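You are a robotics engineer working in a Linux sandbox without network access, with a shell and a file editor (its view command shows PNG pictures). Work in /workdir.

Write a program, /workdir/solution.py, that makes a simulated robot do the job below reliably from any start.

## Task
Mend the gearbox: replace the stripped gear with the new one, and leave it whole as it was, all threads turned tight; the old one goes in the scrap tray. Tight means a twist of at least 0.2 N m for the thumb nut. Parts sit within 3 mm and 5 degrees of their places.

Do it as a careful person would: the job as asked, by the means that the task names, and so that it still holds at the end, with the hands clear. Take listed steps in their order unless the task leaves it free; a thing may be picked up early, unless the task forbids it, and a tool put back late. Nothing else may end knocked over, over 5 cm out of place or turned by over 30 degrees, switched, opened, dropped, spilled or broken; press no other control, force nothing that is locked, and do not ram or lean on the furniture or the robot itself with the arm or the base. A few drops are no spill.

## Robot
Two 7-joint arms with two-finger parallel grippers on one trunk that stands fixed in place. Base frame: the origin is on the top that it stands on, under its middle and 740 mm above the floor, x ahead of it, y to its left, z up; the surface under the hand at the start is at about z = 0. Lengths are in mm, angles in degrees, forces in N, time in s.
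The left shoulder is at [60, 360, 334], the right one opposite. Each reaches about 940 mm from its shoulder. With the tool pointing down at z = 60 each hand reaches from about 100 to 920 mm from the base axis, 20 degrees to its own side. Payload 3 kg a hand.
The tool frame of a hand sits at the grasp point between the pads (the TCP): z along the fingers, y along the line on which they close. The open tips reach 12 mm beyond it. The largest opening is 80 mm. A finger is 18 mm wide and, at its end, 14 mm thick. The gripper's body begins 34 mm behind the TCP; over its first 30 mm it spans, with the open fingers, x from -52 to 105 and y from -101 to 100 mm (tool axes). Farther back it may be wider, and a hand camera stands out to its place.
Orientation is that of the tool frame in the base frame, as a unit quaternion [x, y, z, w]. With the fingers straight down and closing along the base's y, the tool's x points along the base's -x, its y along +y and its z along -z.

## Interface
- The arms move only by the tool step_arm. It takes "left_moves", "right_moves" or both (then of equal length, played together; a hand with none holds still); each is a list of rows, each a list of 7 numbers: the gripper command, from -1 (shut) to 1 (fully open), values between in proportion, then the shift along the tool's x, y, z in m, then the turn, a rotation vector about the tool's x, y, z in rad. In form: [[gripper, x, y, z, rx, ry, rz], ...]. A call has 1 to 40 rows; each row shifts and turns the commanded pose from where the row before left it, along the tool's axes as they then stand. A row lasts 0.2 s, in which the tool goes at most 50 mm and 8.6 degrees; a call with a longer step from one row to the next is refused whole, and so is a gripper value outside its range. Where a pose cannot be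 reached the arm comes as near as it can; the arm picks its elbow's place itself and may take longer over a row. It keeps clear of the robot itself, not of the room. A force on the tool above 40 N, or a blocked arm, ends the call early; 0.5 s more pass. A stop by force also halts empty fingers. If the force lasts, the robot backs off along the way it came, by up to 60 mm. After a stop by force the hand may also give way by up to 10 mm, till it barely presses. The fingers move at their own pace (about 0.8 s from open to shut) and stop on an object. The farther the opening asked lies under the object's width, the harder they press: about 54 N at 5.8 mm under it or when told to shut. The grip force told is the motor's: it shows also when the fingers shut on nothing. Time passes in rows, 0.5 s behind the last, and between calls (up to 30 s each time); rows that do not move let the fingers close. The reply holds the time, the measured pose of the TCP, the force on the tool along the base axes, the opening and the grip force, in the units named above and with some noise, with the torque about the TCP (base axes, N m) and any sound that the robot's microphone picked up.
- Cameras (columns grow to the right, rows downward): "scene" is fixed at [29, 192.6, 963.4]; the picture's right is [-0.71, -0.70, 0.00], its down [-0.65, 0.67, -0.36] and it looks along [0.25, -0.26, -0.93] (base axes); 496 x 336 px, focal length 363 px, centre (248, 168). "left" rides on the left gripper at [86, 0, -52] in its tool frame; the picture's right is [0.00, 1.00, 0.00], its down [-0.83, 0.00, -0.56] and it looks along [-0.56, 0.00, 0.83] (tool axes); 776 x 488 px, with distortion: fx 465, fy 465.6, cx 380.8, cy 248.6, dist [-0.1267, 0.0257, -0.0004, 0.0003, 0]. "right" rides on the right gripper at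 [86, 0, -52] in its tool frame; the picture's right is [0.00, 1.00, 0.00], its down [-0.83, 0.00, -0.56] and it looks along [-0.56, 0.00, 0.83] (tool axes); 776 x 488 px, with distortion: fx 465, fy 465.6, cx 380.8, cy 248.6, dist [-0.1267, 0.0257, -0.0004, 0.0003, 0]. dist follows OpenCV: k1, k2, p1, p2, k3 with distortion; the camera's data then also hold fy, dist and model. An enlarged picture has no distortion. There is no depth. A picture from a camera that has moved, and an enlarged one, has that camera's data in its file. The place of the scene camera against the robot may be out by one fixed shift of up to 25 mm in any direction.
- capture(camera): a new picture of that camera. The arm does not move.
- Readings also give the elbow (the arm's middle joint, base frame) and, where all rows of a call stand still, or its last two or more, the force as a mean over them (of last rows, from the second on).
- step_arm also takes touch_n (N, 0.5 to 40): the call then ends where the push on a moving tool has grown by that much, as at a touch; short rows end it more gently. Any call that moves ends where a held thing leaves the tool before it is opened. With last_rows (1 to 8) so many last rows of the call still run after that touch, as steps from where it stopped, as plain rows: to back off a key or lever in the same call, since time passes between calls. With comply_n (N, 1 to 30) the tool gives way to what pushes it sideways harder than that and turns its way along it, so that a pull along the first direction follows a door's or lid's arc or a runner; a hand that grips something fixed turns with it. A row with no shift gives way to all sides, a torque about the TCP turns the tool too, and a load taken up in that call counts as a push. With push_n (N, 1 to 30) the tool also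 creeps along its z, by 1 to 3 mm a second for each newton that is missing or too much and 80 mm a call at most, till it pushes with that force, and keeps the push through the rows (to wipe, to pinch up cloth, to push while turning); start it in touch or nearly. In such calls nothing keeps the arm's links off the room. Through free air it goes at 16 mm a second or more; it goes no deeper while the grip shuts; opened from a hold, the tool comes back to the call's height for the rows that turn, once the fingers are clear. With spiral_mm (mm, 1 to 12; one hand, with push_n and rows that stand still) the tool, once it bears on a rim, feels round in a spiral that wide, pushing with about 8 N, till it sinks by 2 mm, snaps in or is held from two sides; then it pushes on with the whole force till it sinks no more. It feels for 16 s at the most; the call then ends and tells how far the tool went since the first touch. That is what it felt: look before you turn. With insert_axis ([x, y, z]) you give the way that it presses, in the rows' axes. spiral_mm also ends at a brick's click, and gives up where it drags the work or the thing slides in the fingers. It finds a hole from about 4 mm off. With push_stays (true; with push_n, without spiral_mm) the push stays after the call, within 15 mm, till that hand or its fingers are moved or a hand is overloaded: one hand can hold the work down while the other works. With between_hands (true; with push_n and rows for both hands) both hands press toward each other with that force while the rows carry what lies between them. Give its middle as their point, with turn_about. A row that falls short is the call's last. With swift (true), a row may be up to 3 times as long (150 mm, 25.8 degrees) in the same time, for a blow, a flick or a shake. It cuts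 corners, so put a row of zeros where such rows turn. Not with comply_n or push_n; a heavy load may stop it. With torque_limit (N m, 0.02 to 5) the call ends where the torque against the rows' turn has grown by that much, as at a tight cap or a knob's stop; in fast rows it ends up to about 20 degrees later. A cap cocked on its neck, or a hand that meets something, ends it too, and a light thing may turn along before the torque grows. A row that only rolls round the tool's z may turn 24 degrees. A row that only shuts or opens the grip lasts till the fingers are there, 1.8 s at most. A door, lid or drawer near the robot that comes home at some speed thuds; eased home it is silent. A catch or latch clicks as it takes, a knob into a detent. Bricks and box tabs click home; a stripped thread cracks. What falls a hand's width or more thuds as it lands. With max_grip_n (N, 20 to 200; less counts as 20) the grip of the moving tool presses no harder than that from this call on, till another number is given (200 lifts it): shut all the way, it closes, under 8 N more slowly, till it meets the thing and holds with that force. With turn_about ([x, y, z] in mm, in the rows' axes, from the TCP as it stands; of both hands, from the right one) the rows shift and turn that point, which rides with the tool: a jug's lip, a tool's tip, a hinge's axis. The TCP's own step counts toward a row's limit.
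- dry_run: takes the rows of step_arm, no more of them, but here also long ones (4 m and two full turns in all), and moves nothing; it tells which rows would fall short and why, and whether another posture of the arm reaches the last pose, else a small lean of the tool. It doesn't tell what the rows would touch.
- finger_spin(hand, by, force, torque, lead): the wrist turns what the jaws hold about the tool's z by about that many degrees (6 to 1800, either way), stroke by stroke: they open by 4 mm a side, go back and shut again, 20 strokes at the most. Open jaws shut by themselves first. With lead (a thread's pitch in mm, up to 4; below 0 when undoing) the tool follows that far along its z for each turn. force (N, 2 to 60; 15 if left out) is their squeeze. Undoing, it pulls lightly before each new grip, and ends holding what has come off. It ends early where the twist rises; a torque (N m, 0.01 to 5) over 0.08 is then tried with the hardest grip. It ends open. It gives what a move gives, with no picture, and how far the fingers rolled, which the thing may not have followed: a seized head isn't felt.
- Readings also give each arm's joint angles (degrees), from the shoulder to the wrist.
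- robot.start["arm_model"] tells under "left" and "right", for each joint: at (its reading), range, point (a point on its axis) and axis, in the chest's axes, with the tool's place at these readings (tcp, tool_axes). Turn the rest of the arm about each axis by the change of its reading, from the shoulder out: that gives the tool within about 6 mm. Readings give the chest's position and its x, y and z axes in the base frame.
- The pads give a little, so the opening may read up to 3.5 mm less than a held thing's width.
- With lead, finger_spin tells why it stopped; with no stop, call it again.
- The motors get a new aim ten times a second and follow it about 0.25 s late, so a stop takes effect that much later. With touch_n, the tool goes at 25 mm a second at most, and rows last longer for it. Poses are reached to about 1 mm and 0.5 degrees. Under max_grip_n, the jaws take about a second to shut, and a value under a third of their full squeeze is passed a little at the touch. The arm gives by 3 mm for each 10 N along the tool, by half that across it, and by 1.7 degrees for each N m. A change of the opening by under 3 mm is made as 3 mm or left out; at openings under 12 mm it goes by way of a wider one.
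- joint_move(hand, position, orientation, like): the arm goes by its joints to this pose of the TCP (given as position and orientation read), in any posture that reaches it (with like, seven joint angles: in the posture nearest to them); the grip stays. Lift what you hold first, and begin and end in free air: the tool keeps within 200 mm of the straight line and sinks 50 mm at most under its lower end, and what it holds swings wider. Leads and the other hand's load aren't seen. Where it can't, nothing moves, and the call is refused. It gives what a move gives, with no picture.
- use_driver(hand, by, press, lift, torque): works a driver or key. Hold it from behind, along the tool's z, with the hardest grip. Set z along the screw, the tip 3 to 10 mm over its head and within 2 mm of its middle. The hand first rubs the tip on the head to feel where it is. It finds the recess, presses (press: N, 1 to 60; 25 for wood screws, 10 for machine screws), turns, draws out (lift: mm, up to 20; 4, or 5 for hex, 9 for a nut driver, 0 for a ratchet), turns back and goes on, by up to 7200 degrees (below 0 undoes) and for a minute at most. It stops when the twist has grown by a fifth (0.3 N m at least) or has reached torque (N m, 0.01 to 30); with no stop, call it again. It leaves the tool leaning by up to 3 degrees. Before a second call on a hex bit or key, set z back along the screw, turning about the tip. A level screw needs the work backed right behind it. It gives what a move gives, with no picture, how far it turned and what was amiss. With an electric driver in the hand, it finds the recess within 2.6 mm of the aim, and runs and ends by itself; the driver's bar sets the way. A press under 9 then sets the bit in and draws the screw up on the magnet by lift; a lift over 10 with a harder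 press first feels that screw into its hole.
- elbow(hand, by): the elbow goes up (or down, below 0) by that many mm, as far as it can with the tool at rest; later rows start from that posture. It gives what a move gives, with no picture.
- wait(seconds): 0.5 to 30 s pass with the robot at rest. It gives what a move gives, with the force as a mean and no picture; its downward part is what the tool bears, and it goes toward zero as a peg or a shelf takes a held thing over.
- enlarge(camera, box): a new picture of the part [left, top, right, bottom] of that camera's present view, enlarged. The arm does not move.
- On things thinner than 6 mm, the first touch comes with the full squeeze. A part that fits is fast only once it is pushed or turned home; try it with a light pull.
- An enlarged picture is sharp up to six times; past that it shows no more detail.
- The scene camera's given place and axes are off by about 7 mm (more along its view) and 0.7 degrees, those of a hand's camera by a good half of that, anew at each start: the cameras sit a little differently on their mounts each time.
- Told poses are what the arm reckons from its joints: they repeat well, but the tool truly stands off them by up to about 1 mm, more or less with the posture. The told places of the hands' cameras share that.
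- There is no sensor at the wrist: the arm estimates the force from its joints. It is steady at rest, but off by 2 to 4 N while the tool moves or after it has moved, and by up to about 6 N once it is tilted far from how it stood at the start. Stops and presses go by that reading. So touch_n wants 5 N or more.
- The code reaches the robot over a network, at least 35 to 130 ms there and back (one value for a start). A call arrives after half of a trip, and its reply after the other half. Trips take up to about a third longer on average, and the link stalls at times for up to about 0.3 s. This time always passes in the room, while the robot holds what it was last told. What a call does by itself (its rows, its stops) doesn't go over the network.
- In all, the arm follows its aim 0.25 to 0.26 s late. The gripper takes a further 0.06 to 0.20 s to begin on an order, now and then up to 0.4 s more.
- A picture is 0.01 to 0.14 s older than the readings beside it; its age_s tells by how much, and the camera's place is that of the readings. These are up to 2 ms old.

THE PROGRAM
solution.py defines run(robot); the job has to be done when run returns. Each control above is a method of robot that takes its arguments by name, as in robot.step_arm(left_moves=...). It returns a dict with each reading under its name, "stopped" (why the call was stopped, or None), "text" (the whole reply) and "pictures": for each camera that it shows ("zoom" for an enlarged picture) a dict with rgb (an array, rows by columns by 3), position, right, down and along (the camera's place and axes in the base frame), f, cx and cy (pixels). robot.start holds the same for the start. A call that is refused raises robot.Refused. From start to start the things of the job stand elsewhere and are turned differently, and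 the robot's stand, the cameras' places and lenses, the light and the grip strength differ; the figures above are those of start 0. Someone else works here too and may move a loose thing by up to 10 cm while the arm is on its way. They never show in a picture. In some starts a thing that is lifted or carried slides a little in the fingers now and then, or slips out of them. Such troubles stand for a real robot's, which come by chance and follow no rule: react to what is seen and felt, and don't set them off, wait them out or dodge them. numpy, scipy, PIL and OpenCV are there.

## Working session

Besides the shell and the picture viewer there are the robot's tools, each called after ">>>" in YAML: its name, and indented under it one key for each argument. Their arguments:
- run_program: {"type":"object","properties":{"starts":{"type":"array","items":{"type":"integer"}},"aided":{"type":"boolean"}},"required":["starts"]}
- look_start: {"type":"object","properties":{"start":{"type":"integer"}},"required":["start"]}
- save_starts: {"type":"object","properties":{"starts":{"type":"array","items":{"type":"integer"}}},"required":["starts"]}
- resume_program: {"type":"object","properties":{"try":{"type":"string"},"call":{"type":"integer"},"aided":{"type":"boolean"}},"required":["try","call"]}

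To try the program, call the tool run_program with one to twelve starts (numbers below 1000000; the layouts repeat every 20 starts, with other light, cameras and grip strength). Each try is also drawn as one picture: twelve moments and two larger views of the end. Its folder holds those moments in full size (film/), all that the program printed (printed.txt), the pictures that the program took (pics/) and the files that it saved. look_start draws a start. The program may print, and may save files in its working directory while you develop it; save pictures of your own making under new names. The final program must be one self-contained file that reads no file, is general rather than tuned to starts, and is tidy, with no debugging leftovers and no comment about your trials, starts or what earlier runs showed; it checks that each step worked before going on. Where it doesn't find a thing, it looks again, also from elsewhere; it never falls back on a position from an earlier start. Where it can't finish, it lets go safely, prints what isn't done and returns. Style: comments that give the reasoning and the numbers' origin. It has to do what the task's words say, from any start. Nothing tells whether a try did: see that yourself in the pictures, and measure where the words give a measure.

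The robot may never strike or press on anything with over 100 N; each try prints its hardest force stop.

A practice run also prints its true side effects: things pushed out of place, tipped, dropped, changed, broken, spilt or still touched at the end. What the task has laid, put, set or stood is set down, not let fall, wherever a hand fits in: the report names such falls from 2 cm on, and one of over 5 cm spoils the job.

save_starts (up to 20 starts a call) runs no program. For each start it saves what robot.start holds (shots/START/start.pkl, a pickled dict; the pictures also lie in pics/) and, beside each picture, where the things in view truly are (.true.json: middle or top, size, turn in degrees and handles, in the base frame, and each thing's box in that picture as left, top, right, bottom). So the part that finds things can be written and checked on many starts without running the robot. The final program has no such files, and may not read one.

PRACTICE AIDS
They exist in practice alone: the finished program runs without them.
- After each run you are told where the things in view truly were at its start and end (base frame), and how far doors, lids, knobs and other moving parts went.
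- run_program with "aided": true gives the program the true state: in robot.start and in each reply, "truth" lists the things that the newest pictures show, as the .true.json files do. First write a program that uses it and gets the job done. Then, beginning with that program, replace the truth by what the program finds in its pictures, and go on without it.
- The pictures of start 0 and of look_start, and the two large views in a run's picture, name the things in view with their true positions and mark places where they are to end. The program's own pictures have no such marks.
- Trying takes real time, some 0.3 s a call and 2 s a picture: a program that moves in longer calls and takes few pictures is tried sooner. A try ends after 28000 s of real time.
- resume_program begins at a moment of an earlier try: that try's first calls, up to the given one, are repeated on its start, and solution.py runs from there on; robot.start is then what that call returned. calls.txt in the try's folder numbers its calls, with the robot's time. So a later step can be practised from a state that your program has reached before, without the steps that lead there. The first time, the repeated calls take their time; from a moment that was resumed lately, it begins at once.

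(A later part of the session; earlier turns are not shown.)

>>> run_program:
  starts: [1,3,4,6,7,8,9,10,11,12,13,14]
  aided: true

```text
start 1: the program ran to its end; ended at 542 s after 269 calls; force stops 0; side effects: gb cover is still touched; picture: runs/021_start1/film.png
truly, at the start (base frame, mm): gearbox base middle [285.0, 112.0, 39.0], turned -119.0 degrees; red gear middle [315.0, 167.0, 44.0], turned -119.0 degrees; new gear middle [301.0, -129.0, 24.0], turned 167.0 degrees; blue gear middle [276.0, 97.0, 49.0], turned -119.0 degrees; green gear middle [255.0, 57.0, 49.0], turned -119.0 degrees; clear cover middle [285.0, 112.0, 70.0], turned -119.0 degrees; thumb nut middle [334.0, 201.0, 72.0], turned -119.0 degrees; thumb nut middle [235.0, 22.0, 72.0], turned -119.0 degrees; stripped gear middle [298.0, 130.0, 44.0], turned -119.0 degrees; scrap top [284.0, 372.0, 4.0], turned -90.0 degrees; gearbox leaflet middle [544.0, 120.0, 133.0], turned -91.0 degrees; scrap tray middle [284.0, 372.0, 14.0], turned -90.0 degrees; gear board middle [318.0, -80.0, 12.0], turned -90.0 degrees
truly, at the end (base frame, mm): gearbox base middle [285.0, 113.0, 39.0], turned -119.0 degrees; red gear middle [315.0, 168.0, 44.0], turned -119.0 degrees; new gear middle [296.0, 133.0, 44.0], turned 61.0 degrees; blue gear middle [277.0, 97.0, 49.0], turned -118.0 degrees; green gear middle [255.0, 58.0, 49.0], turned -119.0 degrees; clear cover middle [282.0, 113.0, 129.0], turned -117.0 degrees; thumb nut middle [141.0, 197.0, 7.0], turned -174.0 degrees; thumb nut middle [153.0, -126.0, 7.0], turned 153.0 degrees; stripped gear middle [286.0, 351.0, 19.0], turned -135.0 degrees; scrap top [284.0, 372.0, 4.0], turned -90.0 degrees; gear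 board middle [318.0, -80.0, 12.0], turned -90.0 degrees; gearbox leaflet middle [544.0, 120.0, 133.0], turned -91.0 degrees; scrap tray middle [284.0, 372.0, 14.0], turned -90.0 degrees
the cover stopped 10 mm over its place; trying again
the cover stopped 9 mm over its place; trying again
the cover stopped 11 mm over its place; trying again
the cover stopped 11 mm over its place; trying again
the cover stopped 9 mm over its place; trying again
the cover is hard to see in the hand
the cover stopped 11 mm over its place; trying again
the cover is hard to see in the hand
the cover stopped 9 mm over its place; trying again
the cover is hard to see in the hand
the cover stopped 9 mm over its place
not done

start 3: the program ran to its end; ended at 463 s after 201 calls; force stops 0; side effects: pressed on wallx+ with the arm or base; picture: runs/021_start3/film.png
truly, at the start (base frame, mm): gearbox base middle [316.0, 31.0, 39.0], turned -75.0 degrees; red gear middle [300.0, 92.0, 44.0], turned -75.0 degrees; new gear middle [278.0, -172.0, 24.0], turned -58.0 degrees; blue gear middle [321.0, 15.0, 49.0], turned -75.0 degrees; green gear middle [332.0, -28.0, 49.0], turned -75.0 degrees; clear cover middle [316.0, 31.0, 70.0], turned -75.0 degrees; thumb nut middle [290.0, 130.0, 72.0], turned -75.0 degrees; stripped gear middle [313.0, 54.0, 44.0], turned -75.0 degrees; scrap top [297.0, 280.0, 4.0], turned -69.0 degrees; gearbox leaflet middle [519.0, -40.0, 133.0], turned -89.0 degrees; scrap tray middle [297.0, 280.0, 14.0], turned -69.0 degrees; gear board middle [226.0, -182.0, 12.0], turned -103.0 degrees
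truly, at the end (base frame, mm): gearbox base middle [316.0, 32.0, 39.0], turned -74.0 degrees; red gear middle [299.0, 92.0, 44.0], turned -74.0 degrees; new gear middle [309.0, 54.0, 44.0], turned -146.0 degrees; blue gear middle [320.0, 15.0, 49.0], turned -90.0 degrees; green gear middle [332.0, -28.0, 49.0], turned -74.0 degrees; clear cover middle [140.0, 70.0, 10.0], turned 135.0 degrees; thumb nut middle [154.0, 155.0, 7.0], turned -169.0 degrees; thumb nut middle [167.0, -56.0, 7.0], turned 77.0 degrees; stripped gear middle [299.0, 282.0, 19.0], turned -6.0 degrees; scrap top [297.0, 280.0, 4.0], turned -69.0 degrees; scrap tray middle [297.0, 280.0, 14.0], turned -69.0 degrees; gearbox leaflet middle [519.0, -40.0, 133.0], turned -89.0 degrees
the thumb nut slipped out of the fingers; trying again
stopped in row 23 (left hand): the arm was blocked (forearm on somethi
stopped in row 4 (left hand): the arm was blocked (forearm on somethin
stopped in row 4 (left hand): the arm was blocked (forearm on somethin
stopped in row 3 (left hand): the arm was blocked (forearm on somethin
stopped in row 4 (left hand): the arm was blocked (forearm on somethin
stopped in row 4 (left hand): the arm was blocked (forearm on somethin
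stopped in row 4 (left hand): the arm was blocked (forearm on somethin
stopped in row 4 (left hand): the arm was blocked (forearm on somethin
not done

start 4: the program ran to its end; ended at 692 s after 290 calls; force stops 0; side effects: none; picture: runs/021_start4/film.png
truly, at the start (base frame, mm): gearbox base middle [305.0, 7.0, 39.0], turned -72.0 degrees; red gear middle [285.0, 67.0, 44.0], turned -72.0 degrees; new gear middle [341.0, -213.0, 22.0], turned 167.0 degrees; blue gear middle [310.0, -9.0, 49.0], turned -72.0 degrees; green gear middle [324.0, -52.0, 49.0], turned -72.0 degrees; clear cover middle [305.0, 7.0, 70.0], turned -72.0 degrees; thumb nut middle [273.0, 104.0, 72.0], turned -72.0 degrees; thumb nut middle [337.0, -90.0, 72.0], turned -72.0 degrees; stripped gear middle [300.0, 29.0, 44.0], turned -72.0 degrees; scrap top [343.0, 295.0, 4.0], turned -74.0 degrees; gear board middle [353.0, -277.0, 12.0], turned -57.0 degrees; gearbox leaflet middle [588.0, 23.0, 133.0], turned -82.0 degrees; scrap tray middle [343.0, 295.0, 14.0], turned -74.0 degrees
truly, at the end (base frame, mm): gearbox base middle [305.0, 7.0, 39.0], turned -71.0 degrees; red gear middle [285.0, 67.0, 44.0], turned -70.0 degrees; new gear middle [297.0, 29.0, 44.0], turned -107.0 degrees; blue gear middle [310.0, -9.0, 49.0], turned -104.0 degrees; green gear middle [324.0, -52.0, 49.0], turned -71.0 degrees; clear cover middle [304.0, 8.0, 69.0], turned -72.0 degrees; thumb nut middle [272.0, 104.0, 72.0], turned -94.0 degrees; thumb nut middle [337.0, -89.0, 72.0], turned 129.0 degrees; stripped gear middle [343.0, 301.0, 19.0], turned 9.0 degrees; scrap top [343.0, 295.0, 4.0], turned -74.0 degrees

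start 6: the program ran to its end; ended at 902 s after 443 calls; force stops 0; side effects: none; picture: runs/021_start6/film.png
truly, at the start (base frame, mm): gearbox base middle [193.0, -118.0, 39.0], turned -60.0 degrees; red gear middle [161.0, -64.0, 44.0], turned -60.0 degrees; new gear middle [348.0, -356.0, 24.0], turned 68.0 degrees; blue gear middle [201.0, -133.0, 49.0], turned -60.0 degrees; green gear middle [224.0, -172.0, 49.0], turned -60.0 degrees; clear cover middle [193.0, -118.0, 70.0], turned -60.0 degrees; thumb nut middle [142.0, -30.0, 72.0], turned -60.0 degrees; thumb nut middle [244.0, -206.0, 72.0], turned -60.0 degrees; stripped gear middle [184.0, -97.0, 44.0], turned -60.0 degrees; scrap top [292.0, 165.0, 4.0], turned -115.0 degrees; gearbox leaflet middle [579.0, -122.0, 133.0], turned -91.0 degrees; gear board middle [333.0, -328.0, 12.0], turned -82.0 degrees
truly, at the end (base frame, mm): gearbox base middle [192.0, -116.0, 39.0], turned -60.0 degrees; red gear middle [160.0, -62.0, 44.0], turned -60.0 degrees; new gear middle [180.0, -97.0, 44.0], turned 12.0 degrees; blue gear middle [200.0, -131.0, 49.0], turned -60.0 degrees; green gear middle [223.0, -170.0, 49.0], turned -60.0 degrees; clear cover middle [192.0, -117.0, 69.0], turned -60.0 degrees; thumb nut middle [141.0, -28.0, 72.0], turned -71.0 degrees; thumb nut middle [242.0, -205.0, 72.0], turned -163.0 degrees; stripped gear middle [292.0, 172.0, 19.0], turned 9.0 degrees; scrap top [292.0, 165.0, 4.0], turned -115.0 degrees; scrap tray middle [292.0, 165.0, 14.0], turned -115.0 degrees
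the cover is hard to see in the hand
not done

start 7: the program ran to its end; ended at 702 s after 298 calls; force stops 0; side effects: none; picture: runs/021_start7/film.png
truly, at the start (base frame, mm): gearbox base middle [361.0, -71.0, 39.0], turned -89.0 degrees; red gear middle [360.0, -8.0, 44.0], turned -89.0 degrees; new gear middle [294.0, -332.0, 21.0], turned 121.0 degrees; blue gear middle [361.0, -88.0, 49.0], turned -89.0 degrees; green gear middle [362.0, -133.0, 49.0], turned -89.0 degrees; clear cover middle [361.0, -71.0, 70.0], turned -89.0 degrees; thumb nut middle [359.0, 31.0, 72.0], turned -89.0 degrees; thumb nut middle [363.0, -173.0, 72.0], turned -89.0 degrees; stripped gear middle [364.0, -48.0, 44.0], turned -89.0 degrees; scrap top [296.0, 192.0, 4.0], turned -113.0 degrees; gear board middle [353.0, -271.0, 12.0], turned -89.0 degrees; gearbox leaflet middle [575.0, -79.0, 133.0], turned -92.0 degrees; scrap tray middle [296.0, 192.0, 14.0], turned -113.0 degrees
truly, at the end (base frame, mm): gearbox base middle [361.0, -68.0, 39.0], turned -88.0 degrees; red gear middle [359.0, -5.0, 44.0], turned -89.0 degrees; new gear middle [360.0, -45.0, 44.0], turned 57.0 degrees; blue gear middle [361.0, -84.0, 49.0], turned -104.0 degrees; green gear middle [363.0, -129.0, 49.0], turned -88.0 degrees; clear cover middle [361.0, -67.0, 69.0], turned -88.0 degrees; thumb nut middle [357.0, 34.0, 72.0], turned 88.0 degrees; thumb nut middle [364.0, -170.0, 72.0], turned -20.0 degrees; stripped gear middle [296.0, 196.0, 19.0], turned 15.0 degrees; scrap top [296.0, 193.0, 4.0], turned -113.0 degrees
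the thumb nut slipped out of the fingers; trying again
the thumb nut stopped 2 mm over its place; trying again

start 8: the program ran to its end; ended at 698 s after 314 calls; force stops 0; side effects: none; picture: runs/021_start8/film.png
truly, at the start (base frame, mm): gearbox base middle [263.0, -23.0, 39.0], turned -141.0 degrees; red gear middle [312.0, 16.0, 44.0], turned -141.0 degrees; new gear middle [404.0, -227.0, 24.0], turned -128.0 degrees; blue gear middle [250.0, -34.0, 49.0], turned -141.0 degrees; green gear middle [215.0, -63.0, 49.0], turned -141.0 degrees; clear cover middle [263.0, -23.0, 70.0], turned -141.0 degrees; thumb nut middle [343.0, 41.0, 72.0], turned -141.0 degrees; thumb nut middle [184.0, -88.0, 72.0], turned -141.0 degrees; stripped gear middle [283.0, -11.0, 44.0], turned -141.0 degrees; scrap top [346.0, 279.0, 4.0], turned -122.0 degrees; gearbox leaflet middle [607.0, -15.0, 133.0], turned -87.0 degrees; gear board middle [398.0, -222.0, 12.0], turned -128.0 degrees; scrap tray middle [346.0, 279.0, 14.0], turned -122.0 degrees
truly, at the end (base frame, mm): gearbox base middle [265.0, -21.0, 39.0], turned -141.0 degrees; red gear middle [314.0, 19.0, 44.0], turned -141.0 degrees; new gear middle [283.0, -6.0, 44.0], turned -104.0 degrees; blue gear middle [252.0, -32.0, 49.0], turned 23.0 degrees; green gear middle [217.0, -60.0, 49.0], turned -141.0 degrees; clear cover middle [265.0, -21.0, 69.0], turned -141.0 degrees; thumb nut middle [344.0, 44.0, 72.0], turned 122.0 degrees; thumb nut middle [186.0, -85.0, 72.0], turned 158.0 degrees; stripped gear middle [346.0, 280.0, 19.0], turned -150.0 degrees; scrap top [346.0, 279.0, 4.0], turned -122.0 degrees
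the thumb nut slipped out of the fingers; trying again
the thumb nut stopped 2 mm over its place; trying again
the thumb nut stopped 3 mm over its place; trying again
the thumb nut stopped 2 mm over its place; trying again

start 9: the program ran to its end; ended at 508 s after 262 calls; force stops 1, the hardest at 40 N; side effects: gb cover is still touched; picture: runs/021_start9/film.png
truly, at the start (base frame, mm): gearbox base middle [322.0, -80.0, 39.0], turned -68.0 degrees; red gear middle [299.0, -22.0, 44.0], turned -68.0 degrees; new gear middle [408.0, -317.0, 23.0], turned 14.0 degrees; blue gear middle [328.0, -96.0, 49.0], turned -68.0 degrees; green gear middle [345.0, -138.0, 49.0], turned -68.0 degrees; clear cover middle [322.0, -80.0, 70.0], turned -68.0 degrees; thumb nut middle [284.0, 15.0, 72.0], turned -68.0 degrees; thumb nut middle [360.0, -175.0, 72.0], turned -68.0 degrees; stripped gear middle [316.0, -58.0, 44.0], turned -68.0 degrees; scrap top [311.0, 172.0, 4.0], turned 35.0 degrees; gearbox leaflet middle [602.0, 4.0, 133.0], turned -97.0 degrees; gear board middle [343.0, -319.0, 12.0], turned -71.0 degrees; scrap tray middle [311.0, 172.0, 14.0], turned 35.0 degrees
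truly, at the end (base frame, mm): gearbox base middle [321.0, -79.0, 39.0], turned -68.0 degrees; red gear middle [298.0, -21.0, 44.0], turned -67.0 degrees; new gear middle [313.0, -58.0, 44.0], turned -32.0 degrees; blue gear middle [328.0, -95.0, 49.0], turned -67.0 degrees; green gear middle [345.0, -136.0, 49.0], turned -68.0 degrees; clear cover middle [321.0, -76.0, 130.0], turned -66.0 degrees; thumb nut middle [223.0, -254.0, 7.0], turned -156.0 degrees; stripped gear middle [310.0, 178.0, 19.0], turned 9.0 degrees; scrap top [311.0, 173.0, 4.0], turned 35.0 degrees; scrap tray middle [311.0, 173.0, 14.0], turned 35.0 degrees; gear board middle [343.0, -319.0, 12.0], turned -71.0 degrees; gearbox leaflet middle [602.0, 4.0, 133.0], turned -97.0 degrees
stopped in row 3 (left hand): the force on the tool passed its limit a
the cover stopped 9 mm over its place; trying again
the cover stopped 9 mm over its place; trying again
the cover stopped 9 mm over its place; trying again
the cover stopped 10 mm over its place; trying again
the cover stopped 8 mm over its place; trying again
the cover is hard to see in the hand
the cover stopped 8 mm over its place; trying again
the cover is hard to see in the hand
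the cover stopped 8 mm over its place; trying again
the cover is hard to see in the hand
the cover stopped 8 mm over its place
not done

start 10: the program ran to its end; ended at 666 s after 281 calls; force stops 0; side effects: none; picture: runs/021_start10/film.png
truly, at the start (base frame, mm): gearbox base middle [303.0, 50.0, 39.0], turned -96.0 degrees; new gear middle [263.0, -149.0, 24.0], turned -116.0 degrees; blue gear middle [301.0, 33.0, 49.0], turned -96.0 degrees; green gear middle [296.0, -12.0, 49.0], turned -96.0 degrees; clear cover middle [303.0, 50.0, 70.0], turned -96.0 degrees; thumb nut middle [314.0, 151.0, 72.0], turned -96.0 degrees; thumb nut middle [292.0, -52.0, 72.0], turned -96.0 degrees; gearbox leaflet middle [579.0, 44.0, 133.0], turned -88.0 degrees; scrap tray middle [283.0, 355.0, 14.0], turned -98.0 degrees
truly, at the end (base frame, mm): gearbox base middle [304.0, 50.0, 39.0], turned -96.0 degrees; red gear middle [310.0, 112.0, 44.0], turned -95.0 degrees; new gear middle [306.0, 72.0, 44.0], turned 13.0 degrees; blue gear middle [302.0, 33.0, 49.0], turned -79.0 degrees; green gear middle [298.0, -12.0, 49.0], turned -96.0 degrees; clear cover middle [304.0, 50.0, 69.0], turned -96.0 degrees; thumb nut middle [314.0, 151.0, 72.0], turned 157.0 degrees; thumb nut middle [293.0, -52.0, 72.0], turned -141.0 degrees

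start 11: the program ran to its end; ended at 752 s after 316 calls; force stops 0; side effects: none; picture: runs/021_start11/film.png
truly, at the start (base frame, mm): gearbox base middle [244.0, 33.0, 39.0], turned -107.0 degrees; red gear middle [262.0, 94.0, 44.0], turned -107.0 degrees; new gear middle [370.0, -212.0, 22.0], turned -46.0 degrees; blue gear middle [239.0, 17.0, 49.0], turned -107.0 degrees; green gear middle [226.0, -26.0, 49.0], turned -107.0 degrees; clear cover middle [244.0, 33.0, 70.0], turned -107.0 degrees; thumb nut middle [273.0, 131.0, 72.0], turned -107.0 degrees; thumb nut middle [214.0, -64.0, 72.0], turned -107.0 degrees; stripped gear middle [253.0, 55.0, 44.0], turned -107.0 degrees; scrap top [291.0, 296.0, 4.0], turned -101.0 degrees; gearbox leaflet middle [585.0, 11.0, 133.0], turned -84.0 degrees; scrap tray middle [291.0, 296.0, 14.0], turned -101.0 degrees
truly, at the end (base frame, mm): gearbox base middle [245.0, 34.0, 39.0], turned -107.0 degrees; red gear middle [262.0, 94.0, 44.0], turned -107.0 degrees; new gear middle [251.0, 56.0, 44.0], turned 110.0 degrees; blue gear middle [240.0, 17.0, 49.0], turned -122.0 degrees; green gear middle [227.0, -25.0, 49.0], turned -107.0 degrees; clear cover middle [244.0, 35.0, 69.0], turned -107.0 degrees; thumb nut middle [274.0, 132.0, 72.0], turned -147.0 degrees; thumb nut middle [215.0, -64.0, 72.0], turned 92.0 degrees; stripped gear middle [293.0, 293.0, 19.0], turned -149.0 degrees; scrap top [291.0, 296.0, 4.0], turned -101.0 degrees
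the thumb nut is not tight yet; trying again

start 12: the program ran to its end; ended at 784 s after 364 calls; force stops 0; side effects: none; picture: runs/021_start12/film.png
truly, at the start (base frame, mm): gearbox base middle [259.0, -2.0, 39.0], turned -168.0 degrees; red gear middle [320.0, 12.0, 44.0], turned -168.0 degrees; new gear middle [434.0, -240.0, 22.0], turned -8.0 degrees; blue gear middle [242.0, -5.0, 49.0], turned -168.0 degrees; green gear middle [198.0, -15.0, 49.0], turned -168.0 degrees; clear cover middle [259.0, -2.0, 70.0], turned -168.0 degrees; thumb nut middle [358.0, 20.0, 72.0], turned -168.0 degrees; thumb nut middle [159.0, -23.0, 72.0], turned -168.0 degrees; stripped gear middle [282.0, 0.0, 44.0], turned -168.0 degrees; scrap top [298.0, 244.0, 4.0], turned -152.0 degrees; gearbox leaflet middle [603.0, 71.0, 133.0], turned -95.0 degrees; gear board middle [394.0, -185.0, 12.0], turned -127.0 degrees; scrap tray middle [298.0, 244.0, 14.0], turned -152.0 degrees
truly, at the end (base frame, mm): gearbox base middle [259.0, -2.0, 39.0], turned -168.0 degrees; red gear middle [320.0, 11.0, 44.0], turned -168.0 degrees; new gear middle [281.0, 2.0, 44.0], turned 12.0 degrees; blue gear middle [242.0, -6.0, 49.0], turned 159.0 degrees; green gear middle [198.0, -15.0, 49.0], turned -169.0 degrees; clear cover middle [258.0, -2.0, 69.0], turned -168.0 degrees; thumb nut middle [358.0, 19.0, 72.0], turned 91.0 degrees; thumb nut middle [159.0, -23.0, 72.0], turned -141.0 degrees; stripped gear middle [300.0, 244.0, 19.0], turned -150.0 degrees; scrap top [298.0, 244.0, 4.0], turned -152.0 degrees; scrap tray middle [298.0, 244.0, 14.0], turned -152.0 degrees; gearbox leaflet middle [603.0, 71.0, 133.0], turned -95.0 degrees
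not done

start 13: the program ran to its end; ended at 679 s after 280 calls; force stops 0; side effects: none; picture: runs/021_start13/film.png
truly, at the start (base frame, mm): gearbox base middle [410.0, 38.0, 39.0], turned -99.0 degrees; red gear middle [420.0, 101.0, 44.0], turned -99.0 degrees; new gear middle [306.0, -244.0, 24.0], turned 21.0 degrees; blue gear middle [407.0, 22.0, 49.0], turned -99.0 degrees; green gear middle [400.0, -23.0, 49.0], turned -99.0 degrees; clear cover middle [410.0, 38.0, 70.0], turned -99.0 degrees; thumb nut middle [426.0, 139.0, 72.0], turned -99.0 degrees; thumb nut middle [394.0, -62.0, 72.0], turned -99.0 degrees; stripped gear middle [416.0, 61.0, 44.0], turned -99.0 degrees; scrap top [291.0, 282.0, 4.0], turned -114.0 degrees; gearbox leaflet middle [610.0, -35.0, 133.0], turned -85.0 degrees; gear board middle [348.0, -223.0, 12.0], turned -109.0 degrees; scrap tray middle [291.0, 282.0, 14.0], turned -114.0 degrees
truly, at the end (base frame, mm): gearbox base middle [409.0, 39.0, 39.0], turned -99.0 degrees; red gear middle [420.0, 101.0, 44.0], turned -101.0 degrees; new gear middle [413.0, 62.0, 44.0], turned 116.0 degrees; blue gear middle [406.0, 22.0, 49.0], turned -115.0 degrees; green gear middle [399.0, -22.0, 49.0], turned -100.0 degrees; clear cover middle [409.0, 39.0, 69.0], turned -100.0 degrees; thumb nut middle [426.0, 140.0, 72.0], turned -125.0 degrees; thumb nut middle [392.0, -61.0, 72.0], turned -131.0 degrees; stripped gear middle [295.0, 279.0, 19.0], turned -140.0 degrees; scrap top [291.0, 282.0, 4.0], turned -114.0 degrees

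start 14: the program ran to its end; ended at 661 s after 280 calls; force stops 1, the hardest at 40 N; side effects: none; picture: runs/021_start14/film.png
truly, at the start (base frame, mm): gearbox base middle [275.0, -20.0, 39.0], turned -116.0 degrees; red gear middle [302.0, 37.0, 44.0], turned -116.0 degrees; new gear middle [347.0, -262.0, 24.0], turned 40.0 degrees; blue gear middle [267.0, -35.0, 49.0], turned -116.0 degrees; green gear middle [247.0, -75.0, 49.0], turned -116.0 degrees; clear cover middle [275.0, -20.0, 70.0], turned -116.0 degrees; thumb nut middle [320.0, 72.0, 72.0], turned -116.0 degrees; thumb nut middle [229.0, -111.0, 72.0], turned -116.0 degrees; stripped gear middle [287.0, 0.0, 44.0], turned -116.0 degrees; scrap top [349.0, 205.0, 4.0], turned 19.0 degrees; gear board middle [389.0, -258.0, 12.0], turned -83.0 degrees; gearbox leaflet middle [601.0, -30.0, 133.0], turned -95.0 degrees; scrap tray middle [349.0, 205.0, 14.0], turned 19.0 degrees
truly, at the end (base frame, mm): gearbox base middle [276.0, -19.0, 39.0], turned -117.0 degrees; red gear middle [304.0, 37.0, 44.0], turned -116.0 degrees; new gear middle [286.0, 2.0, 44.0], turned 135.0 degrees; blue gear middle [268.0, -34.0, 49.0], turned -117.0 degrees; green gear middle [247.0, -74.0, 49.0], turned -117.0 degrees; clear cover middle [275.0, -19.0, 69.0], turned -118.0 degrees; thumb nut middle [323.0, 72.0, 72.0], turned -140.0 degrees; thumb nut middle [229.0, -109.0, 72.0], turned -139.0 degrees; stripped gear middle [350.0, 201.0, 19.0], turned -135.0 degrees; scrap top [349.0, 205.0, 4.0], turned 19.0 degrees
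stopped in row 7 (left hand): the force on the tool passed its limit a
```

```bash
cd /workdir; ls; ls dev runs; wc -l dev/*.py; cat dev/build.sh
```

```text
__pycache__
dev
pics
runs
shots
solution.py
start0
dev:
arm.py
build.sh
build2.py
build_model.py
core.py
debug.py
ds.py
e1.py
e2.py
he.py
job.py
lib.py
lib0.py
m.py
model.pkl
mont0.png
mont1.png
mount0.pkl
mounts.pkl
old
see.py
t1.py
t2.py
t3.py
t4.py
t5.py
t6.py
t7.py
t8.py
tab.py
v.png
v1.png

runs:
002_start1
003_start0
004_start0
005_start0
006_start0
007_start0
008_start0
009_start0
010_start0
011_start0
012_start0
013_start0
014_start0
015_start1
015_start13
015_start2
015_start6
016_start1
016_start8
017_start0
017_start1
017_start12
017_start13
017_start2
017_start3
017_start4
017_start5
017_start6
017_start7
017_start8
017_start9
018_start12
018_start6
019_start10
019_start11
019_start14
019_start15
019_start16
019_start17
019_start18
019_start19
019_start6
019_start8
020_start0
020_start2
020_start5
021_start1
021_start10
021_start11
021_start12
021_start13
021_start14
021_start3
021_start4
021_start6
021_start7
021_start8
021_start9
   104 dev/arm.py
    81 dev/build2.py
    54 dev/build_model.py
   353 dev/core.py
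    71 dev/debug.py
    16 dev/ds.py
    18 dev/e1.py
    33 dev/e2.py
    36 dev/he.py
   499 dev/job.py
  1188 dev/lib.py
    76 dev/lib0.py
    12 dev/m.py
   232 dev/see.py
    11 dev/t1.py
    10 dev/t2.py
    46 dev/t3.py
    24 dev/t4.py
    41 dev/t5.py
    33 dev/t6.py
    27 dev/t7.py
     9 dev/t8.py
    16 dev/tab.py
  2990 total
#!/bin/bash
cd /workdir/dev; cat core.py arm.py see.py job.py > lib.py
if [ "$1" = final ]; then cp lib.py ../solution.py; else cat lib.py debug.py > ../solution.py; fi
python -m py_compile ../solution.py && python -m pyflakes lib.py 2>/dev/null; wc -l ../solution.py
```

```bash
cd /workdir; cat dev/core.py dev/arm.py
```

```text
import copy

import cv2
import numpy as np
from scipy.optimize import least_squares
from scipy.spatial.transform import Rotation

# ---------------------------------------------------------------- rigid frames (mm, degrees)

def frame(shift=(0, 0, 0), turn=(0, 0, 0)):
    """4x4 frame from a shift and a rotation vector."""
    out = np.eye(4)
    out[:3, :3] = cv2.Rodrigues(np.radians(np.array(turn, float)))[0]
    out[:3, 3] = shift
    return out


def numbers(f):
    """The shift and rotation vector of a frame, as six numbers."""
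    return np.r_[f[:3, 3], Rotation.from_matrix(f[:3, :3]).as_rotvec(degrees=True)]


def level(x, y, z, yaw):
    return frame((x, y, z), (0, 0, yaw))


def inverse(f):
    out = np.eye(4)
    out[:3, :3] = f[:3, :3].T
    out[:3, 3] = -f[:3, :3].T @ f[:3, 3]
    return out


def apply(f, points):
    return np.asarray(points, float) @ f[:3, :3].T + f[:3, 3]


def heading(f):
    return np.degrees(np.arctan2(f[1, 0], f[0, 0]))


def tilt(f):
    return np.degrees(np.arccos(np.clip(f[2, 2], -1, 1)))


def wrap(angle, period=360.0):
    return (angle + period / 2) % period - period / 2


def grid(*axes):
    return np.stack(np.meshgrid(*axes, indexing='ij'), -1).reshape(-1, len(axes)).astype(float)


def span(radius, step):
    return step * np.arange(-int(radius / step), int(radius / step) + 1)


def unit(v):
    v = np.asarray(v, float)
    return v / np.maximum(np.linalg.norm(v, axis=-1, keepdims=True), 1e-9)


# ---------------------------------------------------------------- shapes

class Solid:
    """An upright prism with a star-shaped outline. `edges` names the edges worth looking for:
    t(op), b(ottom), v(ertical; of a round solid, its two contour lines). A `flat` one hides nothing."""

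    def __init__(self, outline, z0, z1, at=(0, 0), edges='tbv', step=1.5, radius=None, flat=False):
        self.z0, self.z1, self.at, self.radius, self.flat = z0, z1, np.array(at, float), radius, flat
        self.edges, self.step = edges, step
        a = np.array(outline, float)
        self.outline = a + self.at
        d = np.roll(a, -1, 0) - a
        out = unit(np.c_[d[:, 1], -d[:, 0], np.zeros(len(a))])
        rows = []
        for i in range(len(a)):
            n = max(1, round(np.linalg.norm(d[i]) / step))
            for s in (np.arange(n) + 0.5) / n:
                for key, z, up in (('t', z1, 1), ('b', z0, -1)):
                    if key in edges:
                        rows.append([*(self.outline[i] + s * d[i]), z, *unit(d[i]), 0, *out[i], 0, 0, up])
            if 'v' in edges and radius is None:
                rows += [[*self.outline[i], z, 0, 0, 1, *out[i], *out[i - 1]] for z in self.heights()]
        # A row: point, direction of the edge, and the normals of the two faces that meet there.
        self.rows = np.array(rows, float).reshape(-1, 12)
        dense = (a[:, None] + np.linspace(0, 1, 40)[:, None] * d[:, None]).reshape(-1, 2)
        self.reach = np.interp(np.arange(720) * np.pi / 360 - np.pi, np.arctan2(dense[:, 1], dense[:, 0]),
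                               np.hypot(*dense.T), period=2 * np.pi)

    def heights(self):
        n = max(1, round((self.z1 - self.z0) / self.step))
        return self.z0 + (np.arange(n) + 0.5) / n * (self.z1 - self.z0)

    def rows_from(self, eye):
        rows = self.rows
        rows = rows[np.maximum(((eye - rows[:, :3]) * rows[:, 6:9]).sum(1),
                               ((eye - rows[:, :3]) * rows[:, 9:]).sum(1)) > 0]
        to_eye = eye[:2] - self.at
        if self.radius and 'v' in self.edges and np.hypot(*to_eye) > 1.5 * self.radius:
            for side in (-1, 1):
                a = np.arctan2(to_eye[1], to_eye[0]) + side * np.arccos(self.radius / np.hypot(*to_eye))
                n = np.array([np.cos(a), np.sin(a), 0])
                rows = np.vstack([rows, [[*(self.at + self.radius * n[:2]), z, 0, 0, 1, *n, *n]
                                         for z in self.heights()]])
        return rows

    def hides(self, points, eye):
        """Which points lie behind this solid as seen from the eye."""
        p, d = points[:, :2] - self.at, eye - points
        dz = np.where(np.abs(d[:, 2]) < 1e-6, 1e-6, d[:, 2])
        ta, tb = (self.z0 - points[:, 2]) / dz, (self.z1 - points[:, 2]) / dz
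        dd = (d[:, :2] ** 2).sum(1) + 1e-9
        mid = -(p * d[:, :2]).sum(1) / dd
        half = np.sqrt(np.maximum(mid ** 2 - ((p ** 2).sum(1) - self.reach.max() ** 2) / dd, 0))
        lo = np.maximum(np.maximum(np.minimum(ta, tb), mid - half), 0)
        hi = np.minimum(np.minimum(np.maximum(ta, tb), mid + half), 1)
        hidden = hi > lo + 1e-9
        if self.radius is None and hidden.any():
            k = np.flatnonzero(hidden)
            t = lo[k, None] + (hi - lo)[k, None] * np.linspace(0, 1, 14)
            q = p[k, None] + t[..., None] * d[k, None, :2]
            index = np.rint((np.arctan2(q[..., 1], q[..., 0]) + np.pi) * 360 / np.pi).astype(int) % 720
            hidden[k] = (np.hypot(q[..., 0], q[..., 1]) < self.reach[index]).any(1)
        return hidden


def cylinder(radius, z0, z1, at=(0, 0), edges='tbv', step=1.2, flat=False, n=None):
    n = n or max(14, round(2 * np.pi * radius / step))
    a = np.arange(n) * 2 * np.pi / n
    corner = radius / np.cos(np.pi / n)  # so that the sides' middles lie on the circle
    return Solid(corner * np.c_[np.cos(a), np.sin(a)], z0, z1, at, edges, max(step, 2 * np.pi * radius / n),
                 radius, flat)


def block(length, width, z0, z1, at=(0, 0), edges='tbv', step=2.0, flat=False):
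    corners = np.array([[1, -1], [1, 1], [-1, 1], [-1, -1]]) * [length / 2, width / 2]
    return Solid(corners, z0, z1, at, edges, step, None, flat)


# ---------------------------------------------------------------- pictures

class View:
    """A picture, its lens, and `pose`: the camera's frame (right, down, along) in the base frame."""

    def __init__(self, picture):
        self.rgb = np.ascontiguousarray(picture['rgb'][..., :3])
        self.size = self.rgb.shape[1::-1]
        self.focal = np.array([picture['f'], picture.get('fy', picture['f'])], float)
        self.centre = np.array([picture['cx'], picture['cy']], float)
        self.dist = np.array(picture.get('dist', np.zeros(5)), float)
        self.told = np.eye(4)
        axes = np.array([picture['right'], picture['down'], picture['along']], float).T
        self.told[:3, :3] = Rotation.from_matrix(axes).as_matrix()
        self.told[:3, 3] = picture['position']
        self.pose = self.told
        self.blind = np.zeros(self.rgb.shape[:2], bool)
        self.screens = []  # (solids, frame in the camera) of what stands in the way
        self._maps = {}
        # Colour gradients (x, y) per pixel. The square root evens out edges in shade and in light.
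        image = cv2.GaussianBlur(np.sqrt(self.rgb.astype(np.float32) + 6) * 16, (0, 0), 0.8)
        self.slopes = [cv2.Sobel(image, cv2.CV_32F, 1 - k, k, ksize=3, scale=1 / 8) for k in (0, 1)]

    def lens(self, p):
        """Pixels of points given in the camera's frame."""
        z = np.maximum(p[..., 2], 1.0)
        x, y = np.clip(p[..., 0] / z, -1.6, 1.6), np.clip(p[..., 1] / z, -1.6, 1.6)
        k1, k2, p1, p2, k3 = self.dist
        r = x * x + y * y
        scale = 1 + r * (k1 + r * (k2 + r * k3))
        return np.stack([x * scale + 2 * p1 * x * y + p2 * (r + 2 * x * x),
                         y * scale + p1 * (r + 2 * y * y) + 2 * p2 * x * y], -1) * self.focal + self.centre

    def pixels(self, points):
        return self.lens(apply(inverse(self.pose), points))

    def shows(self, uv, margin=3):
        u, v = np.rint(uv[..., 0]).astype(int), np.rint(uv[..., 1]).astype(int)
        inside = (u >= margin) & (v >= margin) & (u < self.size[0] - margin) & (v < self.size[1] - margin)
        return inside & ~self.blind[np.clip(v, 0, self.size[1] - 1), np.clip(u, 0, self.size[0] - 1)]

    def without(self, bodies, margin=3):
        """This view, blind where these convex bodies (each given by its corners) are."""
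        cover = self.blind.astype(np.uint8)
        for corners in bodies:
            hull = cv2.convexHull(np.rint(self.pixels(corners)).astype(np.int32))
            cv2.fillConvexPoly(cover, hull, 1)
            cv2.polylines(cover, [hull], True, 1, 2 * margin + 1)
        view = copy.copy(self)
        view.blind = cover > 0
        return view

    def behind(self, things):
        """This view, with these things hiding whatever lies behind them."""
        view = copy.copy(self)
        view.screens = [(thing.solids, inverse(self.pose) @ thing.pose) for thing in things]
        return view

    def colour(self, points):
        """The mean shares of red, green and blue at these points."""
        uv = np.clip(np.rint(self.pixels(points)).astype(int), 0, np.array(self.size) - 1)
        rgb = self.rgb[uv[:, 1], uv[:, 0]] + 10.0
        return (rgb / rgb.sum(1, keepdims=True)).mean(0)

    def edge_strength(self, uv, normal):
        """How much of an edge across `normal` there is at uv (N x K x 2)."""
        uv = uv.astype(np.float32)
        gx, gy = (cv2.remap(g, uv[..., 0], uv[..., 1], cv2.INTER_CUBIC) for g in self.slopes)
        nx, ny = normal[:, 0, None, None], normal[:, 1, None, None]
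        return np.linalg.norm(gx * nx + gy * ny, axis=-1) - np.linalg.norm(gy * nx - gx * ny, axis=-1)

    def edge_maps(self, slack):
        """For eight directions: near 1 within `slack` px of an edge across that direction. The local
        mean is taken off, or any busy patch (the leaflet, say) would look like everything."""
        if slack not in self._maps:
            gx, gy = self.slopes
            xx, yy, xy = (gx * gx).sum(-1), (gy * gy).sum(-1), (gx * gy).sum(-1)
            disc = cv2.getStructuringElement(cv2.MORPH_ELLIPSE, (2 * slack + 1,) * 2)
            maps = []
            for a in np.arange(8) * np.pi / 8:
                across = np.maximum(xx * np.cos(a) ** 2 + yy * np.sin(a) ** 2 + xy * np.sin(2 * a), 0)
                g = np.maximum(np.sqrt(across) - 1.5 * np.sqrt(np.maximum(xx + yy - across, 0)) - 0.5, 0)
                g = cv2.GaussianBlur(cv2.dilate((g / (g + 4)).astype(np.float32), disc), (0, 0), 0.3 + slack / 2)
                maps.append(g - 0.7 * cv2.blur(g, (25 + 6 * slack,) * 2))
            self._maps[slack] = np.array(maps)
        return self._maps[slack]


def likeness(view, rows, frames, slack):
    """Mean edge evidence for the same edge samples at each of many frames (in the camera)."""
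    maps, scores = view.edge_maps(slack), []
    frames, rows = np.array(frames, np.float32), rows.astype(np.float32)
    for part in np.array_split(frames, 1 + len(frames) * len(rows) // 150000):
        turn = part[:, :3, :3].transpose(0, 2, 1)
        p = rows[:, :3] @ turn + part[:, None, :3, 3]
        t = rows[:, 3:6] @ turn
        along = t[..., :2] * p[..., 2:] - p[..., :2] * t[..., 2:]
        way = np.rint(np.arctan2(along[..., 0], -along[..., 1]) * 8 / np.pi).astype(int) % 8
        uv = view.lens(p)
        u, v = (np.clip(np.rint(uv[..., k]).astype(int), 0, view.size[k] - 1) for k in (0, 1))
        scores.append((maps[way, v, u] * view.shows(uv)).mean(1))
    return np.concatenate(scores)


def edges_in_view(view, group, pose):
    """The edge samples of a group at this pose that the view shows, in the group's frame."""
    placed = [(solids, inverse(view.pose) @ pose @ f) for solids, f in group]
    rows, lifted = [], []
    for (solids, f), (_, in_camera) in zip(group, placed):
        own = np.vstack([s.rows_from(inverse(in_camera)[:3, 3]) for s in solids])
        points = apply(in_camera, own[:, :3] + 0.3 * (own[:, 6:9] + np.abs(own[:, 9:]) * [0, 0, 1]))
        shown = view.shows(view.lens(points)) & (points[:, 2] > 20)
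        rows.append(np.c_[apply(f, own[shown, :3]), own[shown, 3:6] @ f[:3, :3].T])
        lifted.append(points[shown])  # just off the surface, so that a solid does not hide its own edges
    rows, lifted = np.vstack(rows), np.vstack(lifted)
    free = np.ones(len(rows), bool)
    for solids, f in placed + view.screens:
        back = inverse(f)
        points = apply(back, lifted)
        for solid in solids:
            if not solid.flat:
                free &= ~solid.hides(points, back[:3, 3])
    return rows[free]


def project_edges(view, rows, f):
    uv = view.lens(apply(f, rows[:, :3]))
    along = unit(view.lens(apply(f, rows[:, :3] + 0.1 * rows[:, 3:6])) - uv)
    return uv, np.c_[along[:, 1], -along[:, 0]]


def nearest_edges(view, uv, normal, reach):
    """Offset (px, along the normal) and strength of the likeliest edge within reach of each sample."""
    if not len(uv):
        return np.zeros(0), np.zeros(0)
    steps = np.arange(-np.ceil(reach) - 0.5, np.ceil(reach) + 0.75, 0.5)
    g = view.edge_strength(uv[:, None] + steps[:, None] * normal[:, None], normal)
    peak = (g[:, 1:-1] >= g[:, :-2]) & (g[:, 1:-1] > g[:, 2:]) & (g[:, 1:-1] > 0)
    worth = np.where(peak, np.sqrt(np.abs(g[:, 1:-1])) * np.exp(-0.7 * (steps[1:-1] / reach) ** 2), 0)
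    i, k = np.arange(len(uv)), worth.argmax(1) + 1
    a, b, c = g[i, k - 1], g[i, k], g[i, k + 1]
    offset = steps[k] + 0.25 * np.clip((a - c) / np.minimum(a - 2 * b + c, -1e-6), -1, 1)
    return offset, np.where(worth.max(1) > 0, b, 0)


def refine(view, group, pose, spread, reaches=(6, 4, 3, 2, 1.5)):
    """Move a group (a list of solids, each with its frame) until its edges lie on the picture's.

    `spread` says how far the pose may be off: along the base's axes, then about its own. Returns the
    share of the visible edges that found their match, and the pose."""
    camera, spread, x = inverse(view.pose), np.array(spread, float), np.zeros(6)

    def moved(y):
        return frame(y[:3]) @ pose @ frame(turn=y[3:])

    def matches(reach):
        rows = edges_in_view(view, group, moved(x))
        uv, normal = project_edges(view, rows, camera @ moved(x))
        return rows[:, :3], uv, normal, *nearest_edges(view, uv, normal, reach)

    for reach in reaches:
        points, uv, normal, offset, strength = matches(reach)
        slope = np.array([((view.lens(apply(camera @ moved(x + 0.01 * e), points)) - uv) * normal).sum(1) / 0.01
                          for e in np.eye(6)]).T
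        step = np.zeros(6)
        for _ in range(6):
            weight = (strength / (strength + 4)) ** 2 / (1 + ((slope @ step - offset) / (0.35 * reach)) ** 2)
            step = np.linalg.solve(slope.T @ (slope * weight[:, None]) + np.diag(spread ** -2),
                                   slope.T @ (weight * offset) - x / spread ** 2)
        x = x + step
    close = max(1.0, 0.3 * view.focal[0] / max((camera @ moved(x))[2, 3], 60))  # 1 px or 0.3 mm
    *_, offset, strength = matches(1.5 * close)
    return np.sum((np.abs(offset) < close) & (strength > 1.5)) / (len(offset) + 10), moved(x)


def shifted(pose, shifts):
    poses = np.repeat(pose[None], len(shifts), 0)
    poses[:, :shifts.shape[1], 3] += shifts
    return poses


def thinned(rows, count):
    return rows[np.linspace(0, len(rows) - 1, min(count, len(rows))).astype(int)]


def sweep(view, outline, attitudes, step, count):
    """The likeliest few poses of an outline, anywhere on the part of the table that the hands reach."""
    places = grid(np.arange(70, 640, step), np.arange(-500, 500, step))
    places = places[view.shows(view.pixels(np.c_[places, np.zeros(len(places))]))]
    poses = np.concatenate([shifted(attitude, places) for attitude in attitudes])
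    scores = likeness(view, thinned(outline.rows, 32), inverse(view.pose) @ poses, round(step / 1.7))
    found = []
    for _ in range(count):
        found.append(poses[scores.argmax()])
        scores[np.linalg.norm(poses[:, :3, 3] - found[-1][:3, 3], axis=1) < 25] = -1
    return found


def nearby(view, group, guesses, shifts, count=1):
    """The likeliest few of the guesses, each at the best of the shifts."""
    camera, best = inverse(view.pose), []
    slack = int(np.clip(round(1.1 * view.focal[0] / max((camera @ guesses[0])[2, 3], 60)), 1, 4))  # 1.1 mm
    for guess in guesses:
        rows = edges_in_view(view, group, guess)
        if len(rows) >= 20:
            poses = shifted(guess, shifts)
            scores = likeness(view, thinned(rows, 160), camera @ poses, slack)
            best.append((scores.max(), poses[scores.argmax()]))
    return [pose for _, pose in sorted(best, key=lambda b: -b[0])[:count]]


def best_fit(view, group, poses, spread):
    return max((refine(view, group, pose, spread) for pose in poses), key=lambda f: f[0], default=(0, None))


# ---------------------------------------------------------------- the arms

class Trouble(Exception):
    """A step went wrong in a way that looking again and repeating it may mend."""


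FLIP = np.diag([-1.0, 1, -1, 1])  # a hand's pose here is its tool frame with z up: level when pointing down


def lean(pose):
    """Split a pose's rotation into the least turn that tips the vertical onto its z, and a yaw before it."""
    swing = unit(np.cross([0, 0, 1], pose[:3, 2])) * tilt(pose)
    return swing, heading(frame(turn=-swing) @ pose)


def leaning(position, swing, yaw):
    return frame(position, swing) @ level(0, 0, 0, yaw)


class Arm:
    def __init__(self, robot, side):
        self.robot, self.side = robot, side
        self.sign = 1 if side == 'left' else -1
        self.shoulder = np.array([60.0, 360.0 * self.sign])
        self.read(robot.start)
        self.opening = self.width
        self.mount = inverse(self.pose) @ View(robot.start['pictures'][side]).told
        self.calibrated = False

    def read(self, reply):
        tool = np.eye(4)
        tool[:3, :3] = Rotation.from_quat(reply[self.side + '_orientation']).as_matrix()
        tool[:3, 3] = reply[self.side + '_position']
        self.pose, self.width = tool @ FLIP, reply[self.side + '_width']
        self.force = np.array(reply[self.side + '_ft_force'])
        self.elbow, self.joints = np.array(reply[self.side + '_elbow']), np.array(reply[self.side + '_joint angles'])

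    def distance(self, point):
        return np.linalg.norm(np.asarray(point)[..., :2] - self.shoulder, axis=-1)

    def easy_yaw(self, point):
        """The yaw at which the last joint stands in the middle of its range (-209 to 119 degrees)."""
        d = np.asarray(point)[..., :2] - self.shoulder
        return np.degrees(np.arctan2(d[..., 1], d[..., 0])) - 45 * self.sign

    def row(self, shift=(0, 0, 0), turn=(0, 0, 0)):
        flip = np.diag(FLIP)[:3]
        return [min(self.opening / 40 - 1, 1.0), *(flip * shift / 1000).tolist(), *np.radians(flip * turn).tolist()]

    def play(self, rows, **options):
        """Run rows; returns why they were stopped, or None."""
        for first in range(0, len(rows), 40):
            reply = self.robot.step_arm(**{self.side + '_moves': rows[first:first + 40]}, **options)
            self.read(reply)
            if reply['stopped']:
                return reply['stopped']

    def way(self, start, goal, step):
        """Poses along a straight line, bent out where it would pass too near the shoulder. The yaw
        takes the way that keeps the last joint off its stops."""
        ends = []
        for pose in (start, goal):
            swing, yaw = lean(pose)
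            easy = self.easy_yaw(pose[:3, 3])
            ends.append(np.r_[pose[:3, 3], swing, easy + wrap(yaw - easy)])
        nearest = min(self.distance(ends[0]), self.distance(ends[1]), 360)
        ways = ends[0] + np.linspace(0, 1, 200)[:, None] * (ends[1] - ends[0])
        outward = unit(ways[:, :2] - self.shoulder)
        ways[:, :2] = self.shoulder + outward * np.maximum(self.distance(ways), nearest)[:, None]
        d = np.diff(ways, axis=0)
        turn = np.hypot(np.linalg.norm(d[:, 3:6], axis=1), d[:, 6]) / 7.8  # a row turns by 8.6 degrees at most
        cost = np.r_[0, np.cumsum(np.maximum(np.linalg.norm(d[:, :3], axis=1) / step, turn) + 1e-6)]
        shares = np.linspace(0, cost[-1], 2 + int(cost[-1]))[1:]
        return [leaning(w[:3], w[3:6], w[6]) for w in np.array([np.interp(shares, cost, c) for c in ways.T]).T]

    def rows_to(self, *goals, step=40.0):
        """Reckoned from the measured pose, so that each move makes up for the last one's error."""
        poses = [self.pose]
        for goal in goals:
            poses += self.way(poses[-1], goal, step)
        return [self.row(*np.split(numbers(inverse(a) @ b), 2)) for a, b in zip(poses, poses[1:])]

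    def rows_rolling(self, angle, rise=0.0, step=22.0):
        count = int(abs(angle) / step) + 1
        return [self.row((0, 0, rise / count), (0, 0, angle / count))] * count

    def move(self, *goals, step=40.0, **options):
        return self.play(self.rows_to(*goals, step=step), **options)

    def grip(self, opening, **options):
        self.opening = opening
        return self.play([self.row()], **options)

    def finger(self, sign):
        """Corners of one finger in the hand's frame: it widens outward from its tip."""
        return np.array([(x, sign * (self.width / 2 + out), z) for x in (-9.5, 9)
                         for out, z in ((0, -12), (14.5, -12), (20, 13), (0, 34), (42, 34))])

    def look(self):
        view = View(self.robot.capture(camera=self.side)['pictures'][self.side])
        view.hand, view.pose = self.pose, self.pose @ self.mount
        return view.without([apply(self.pose, self.finger(sign)) for sign in (-1, 1)], 3 if self.calibrated else 40)
```

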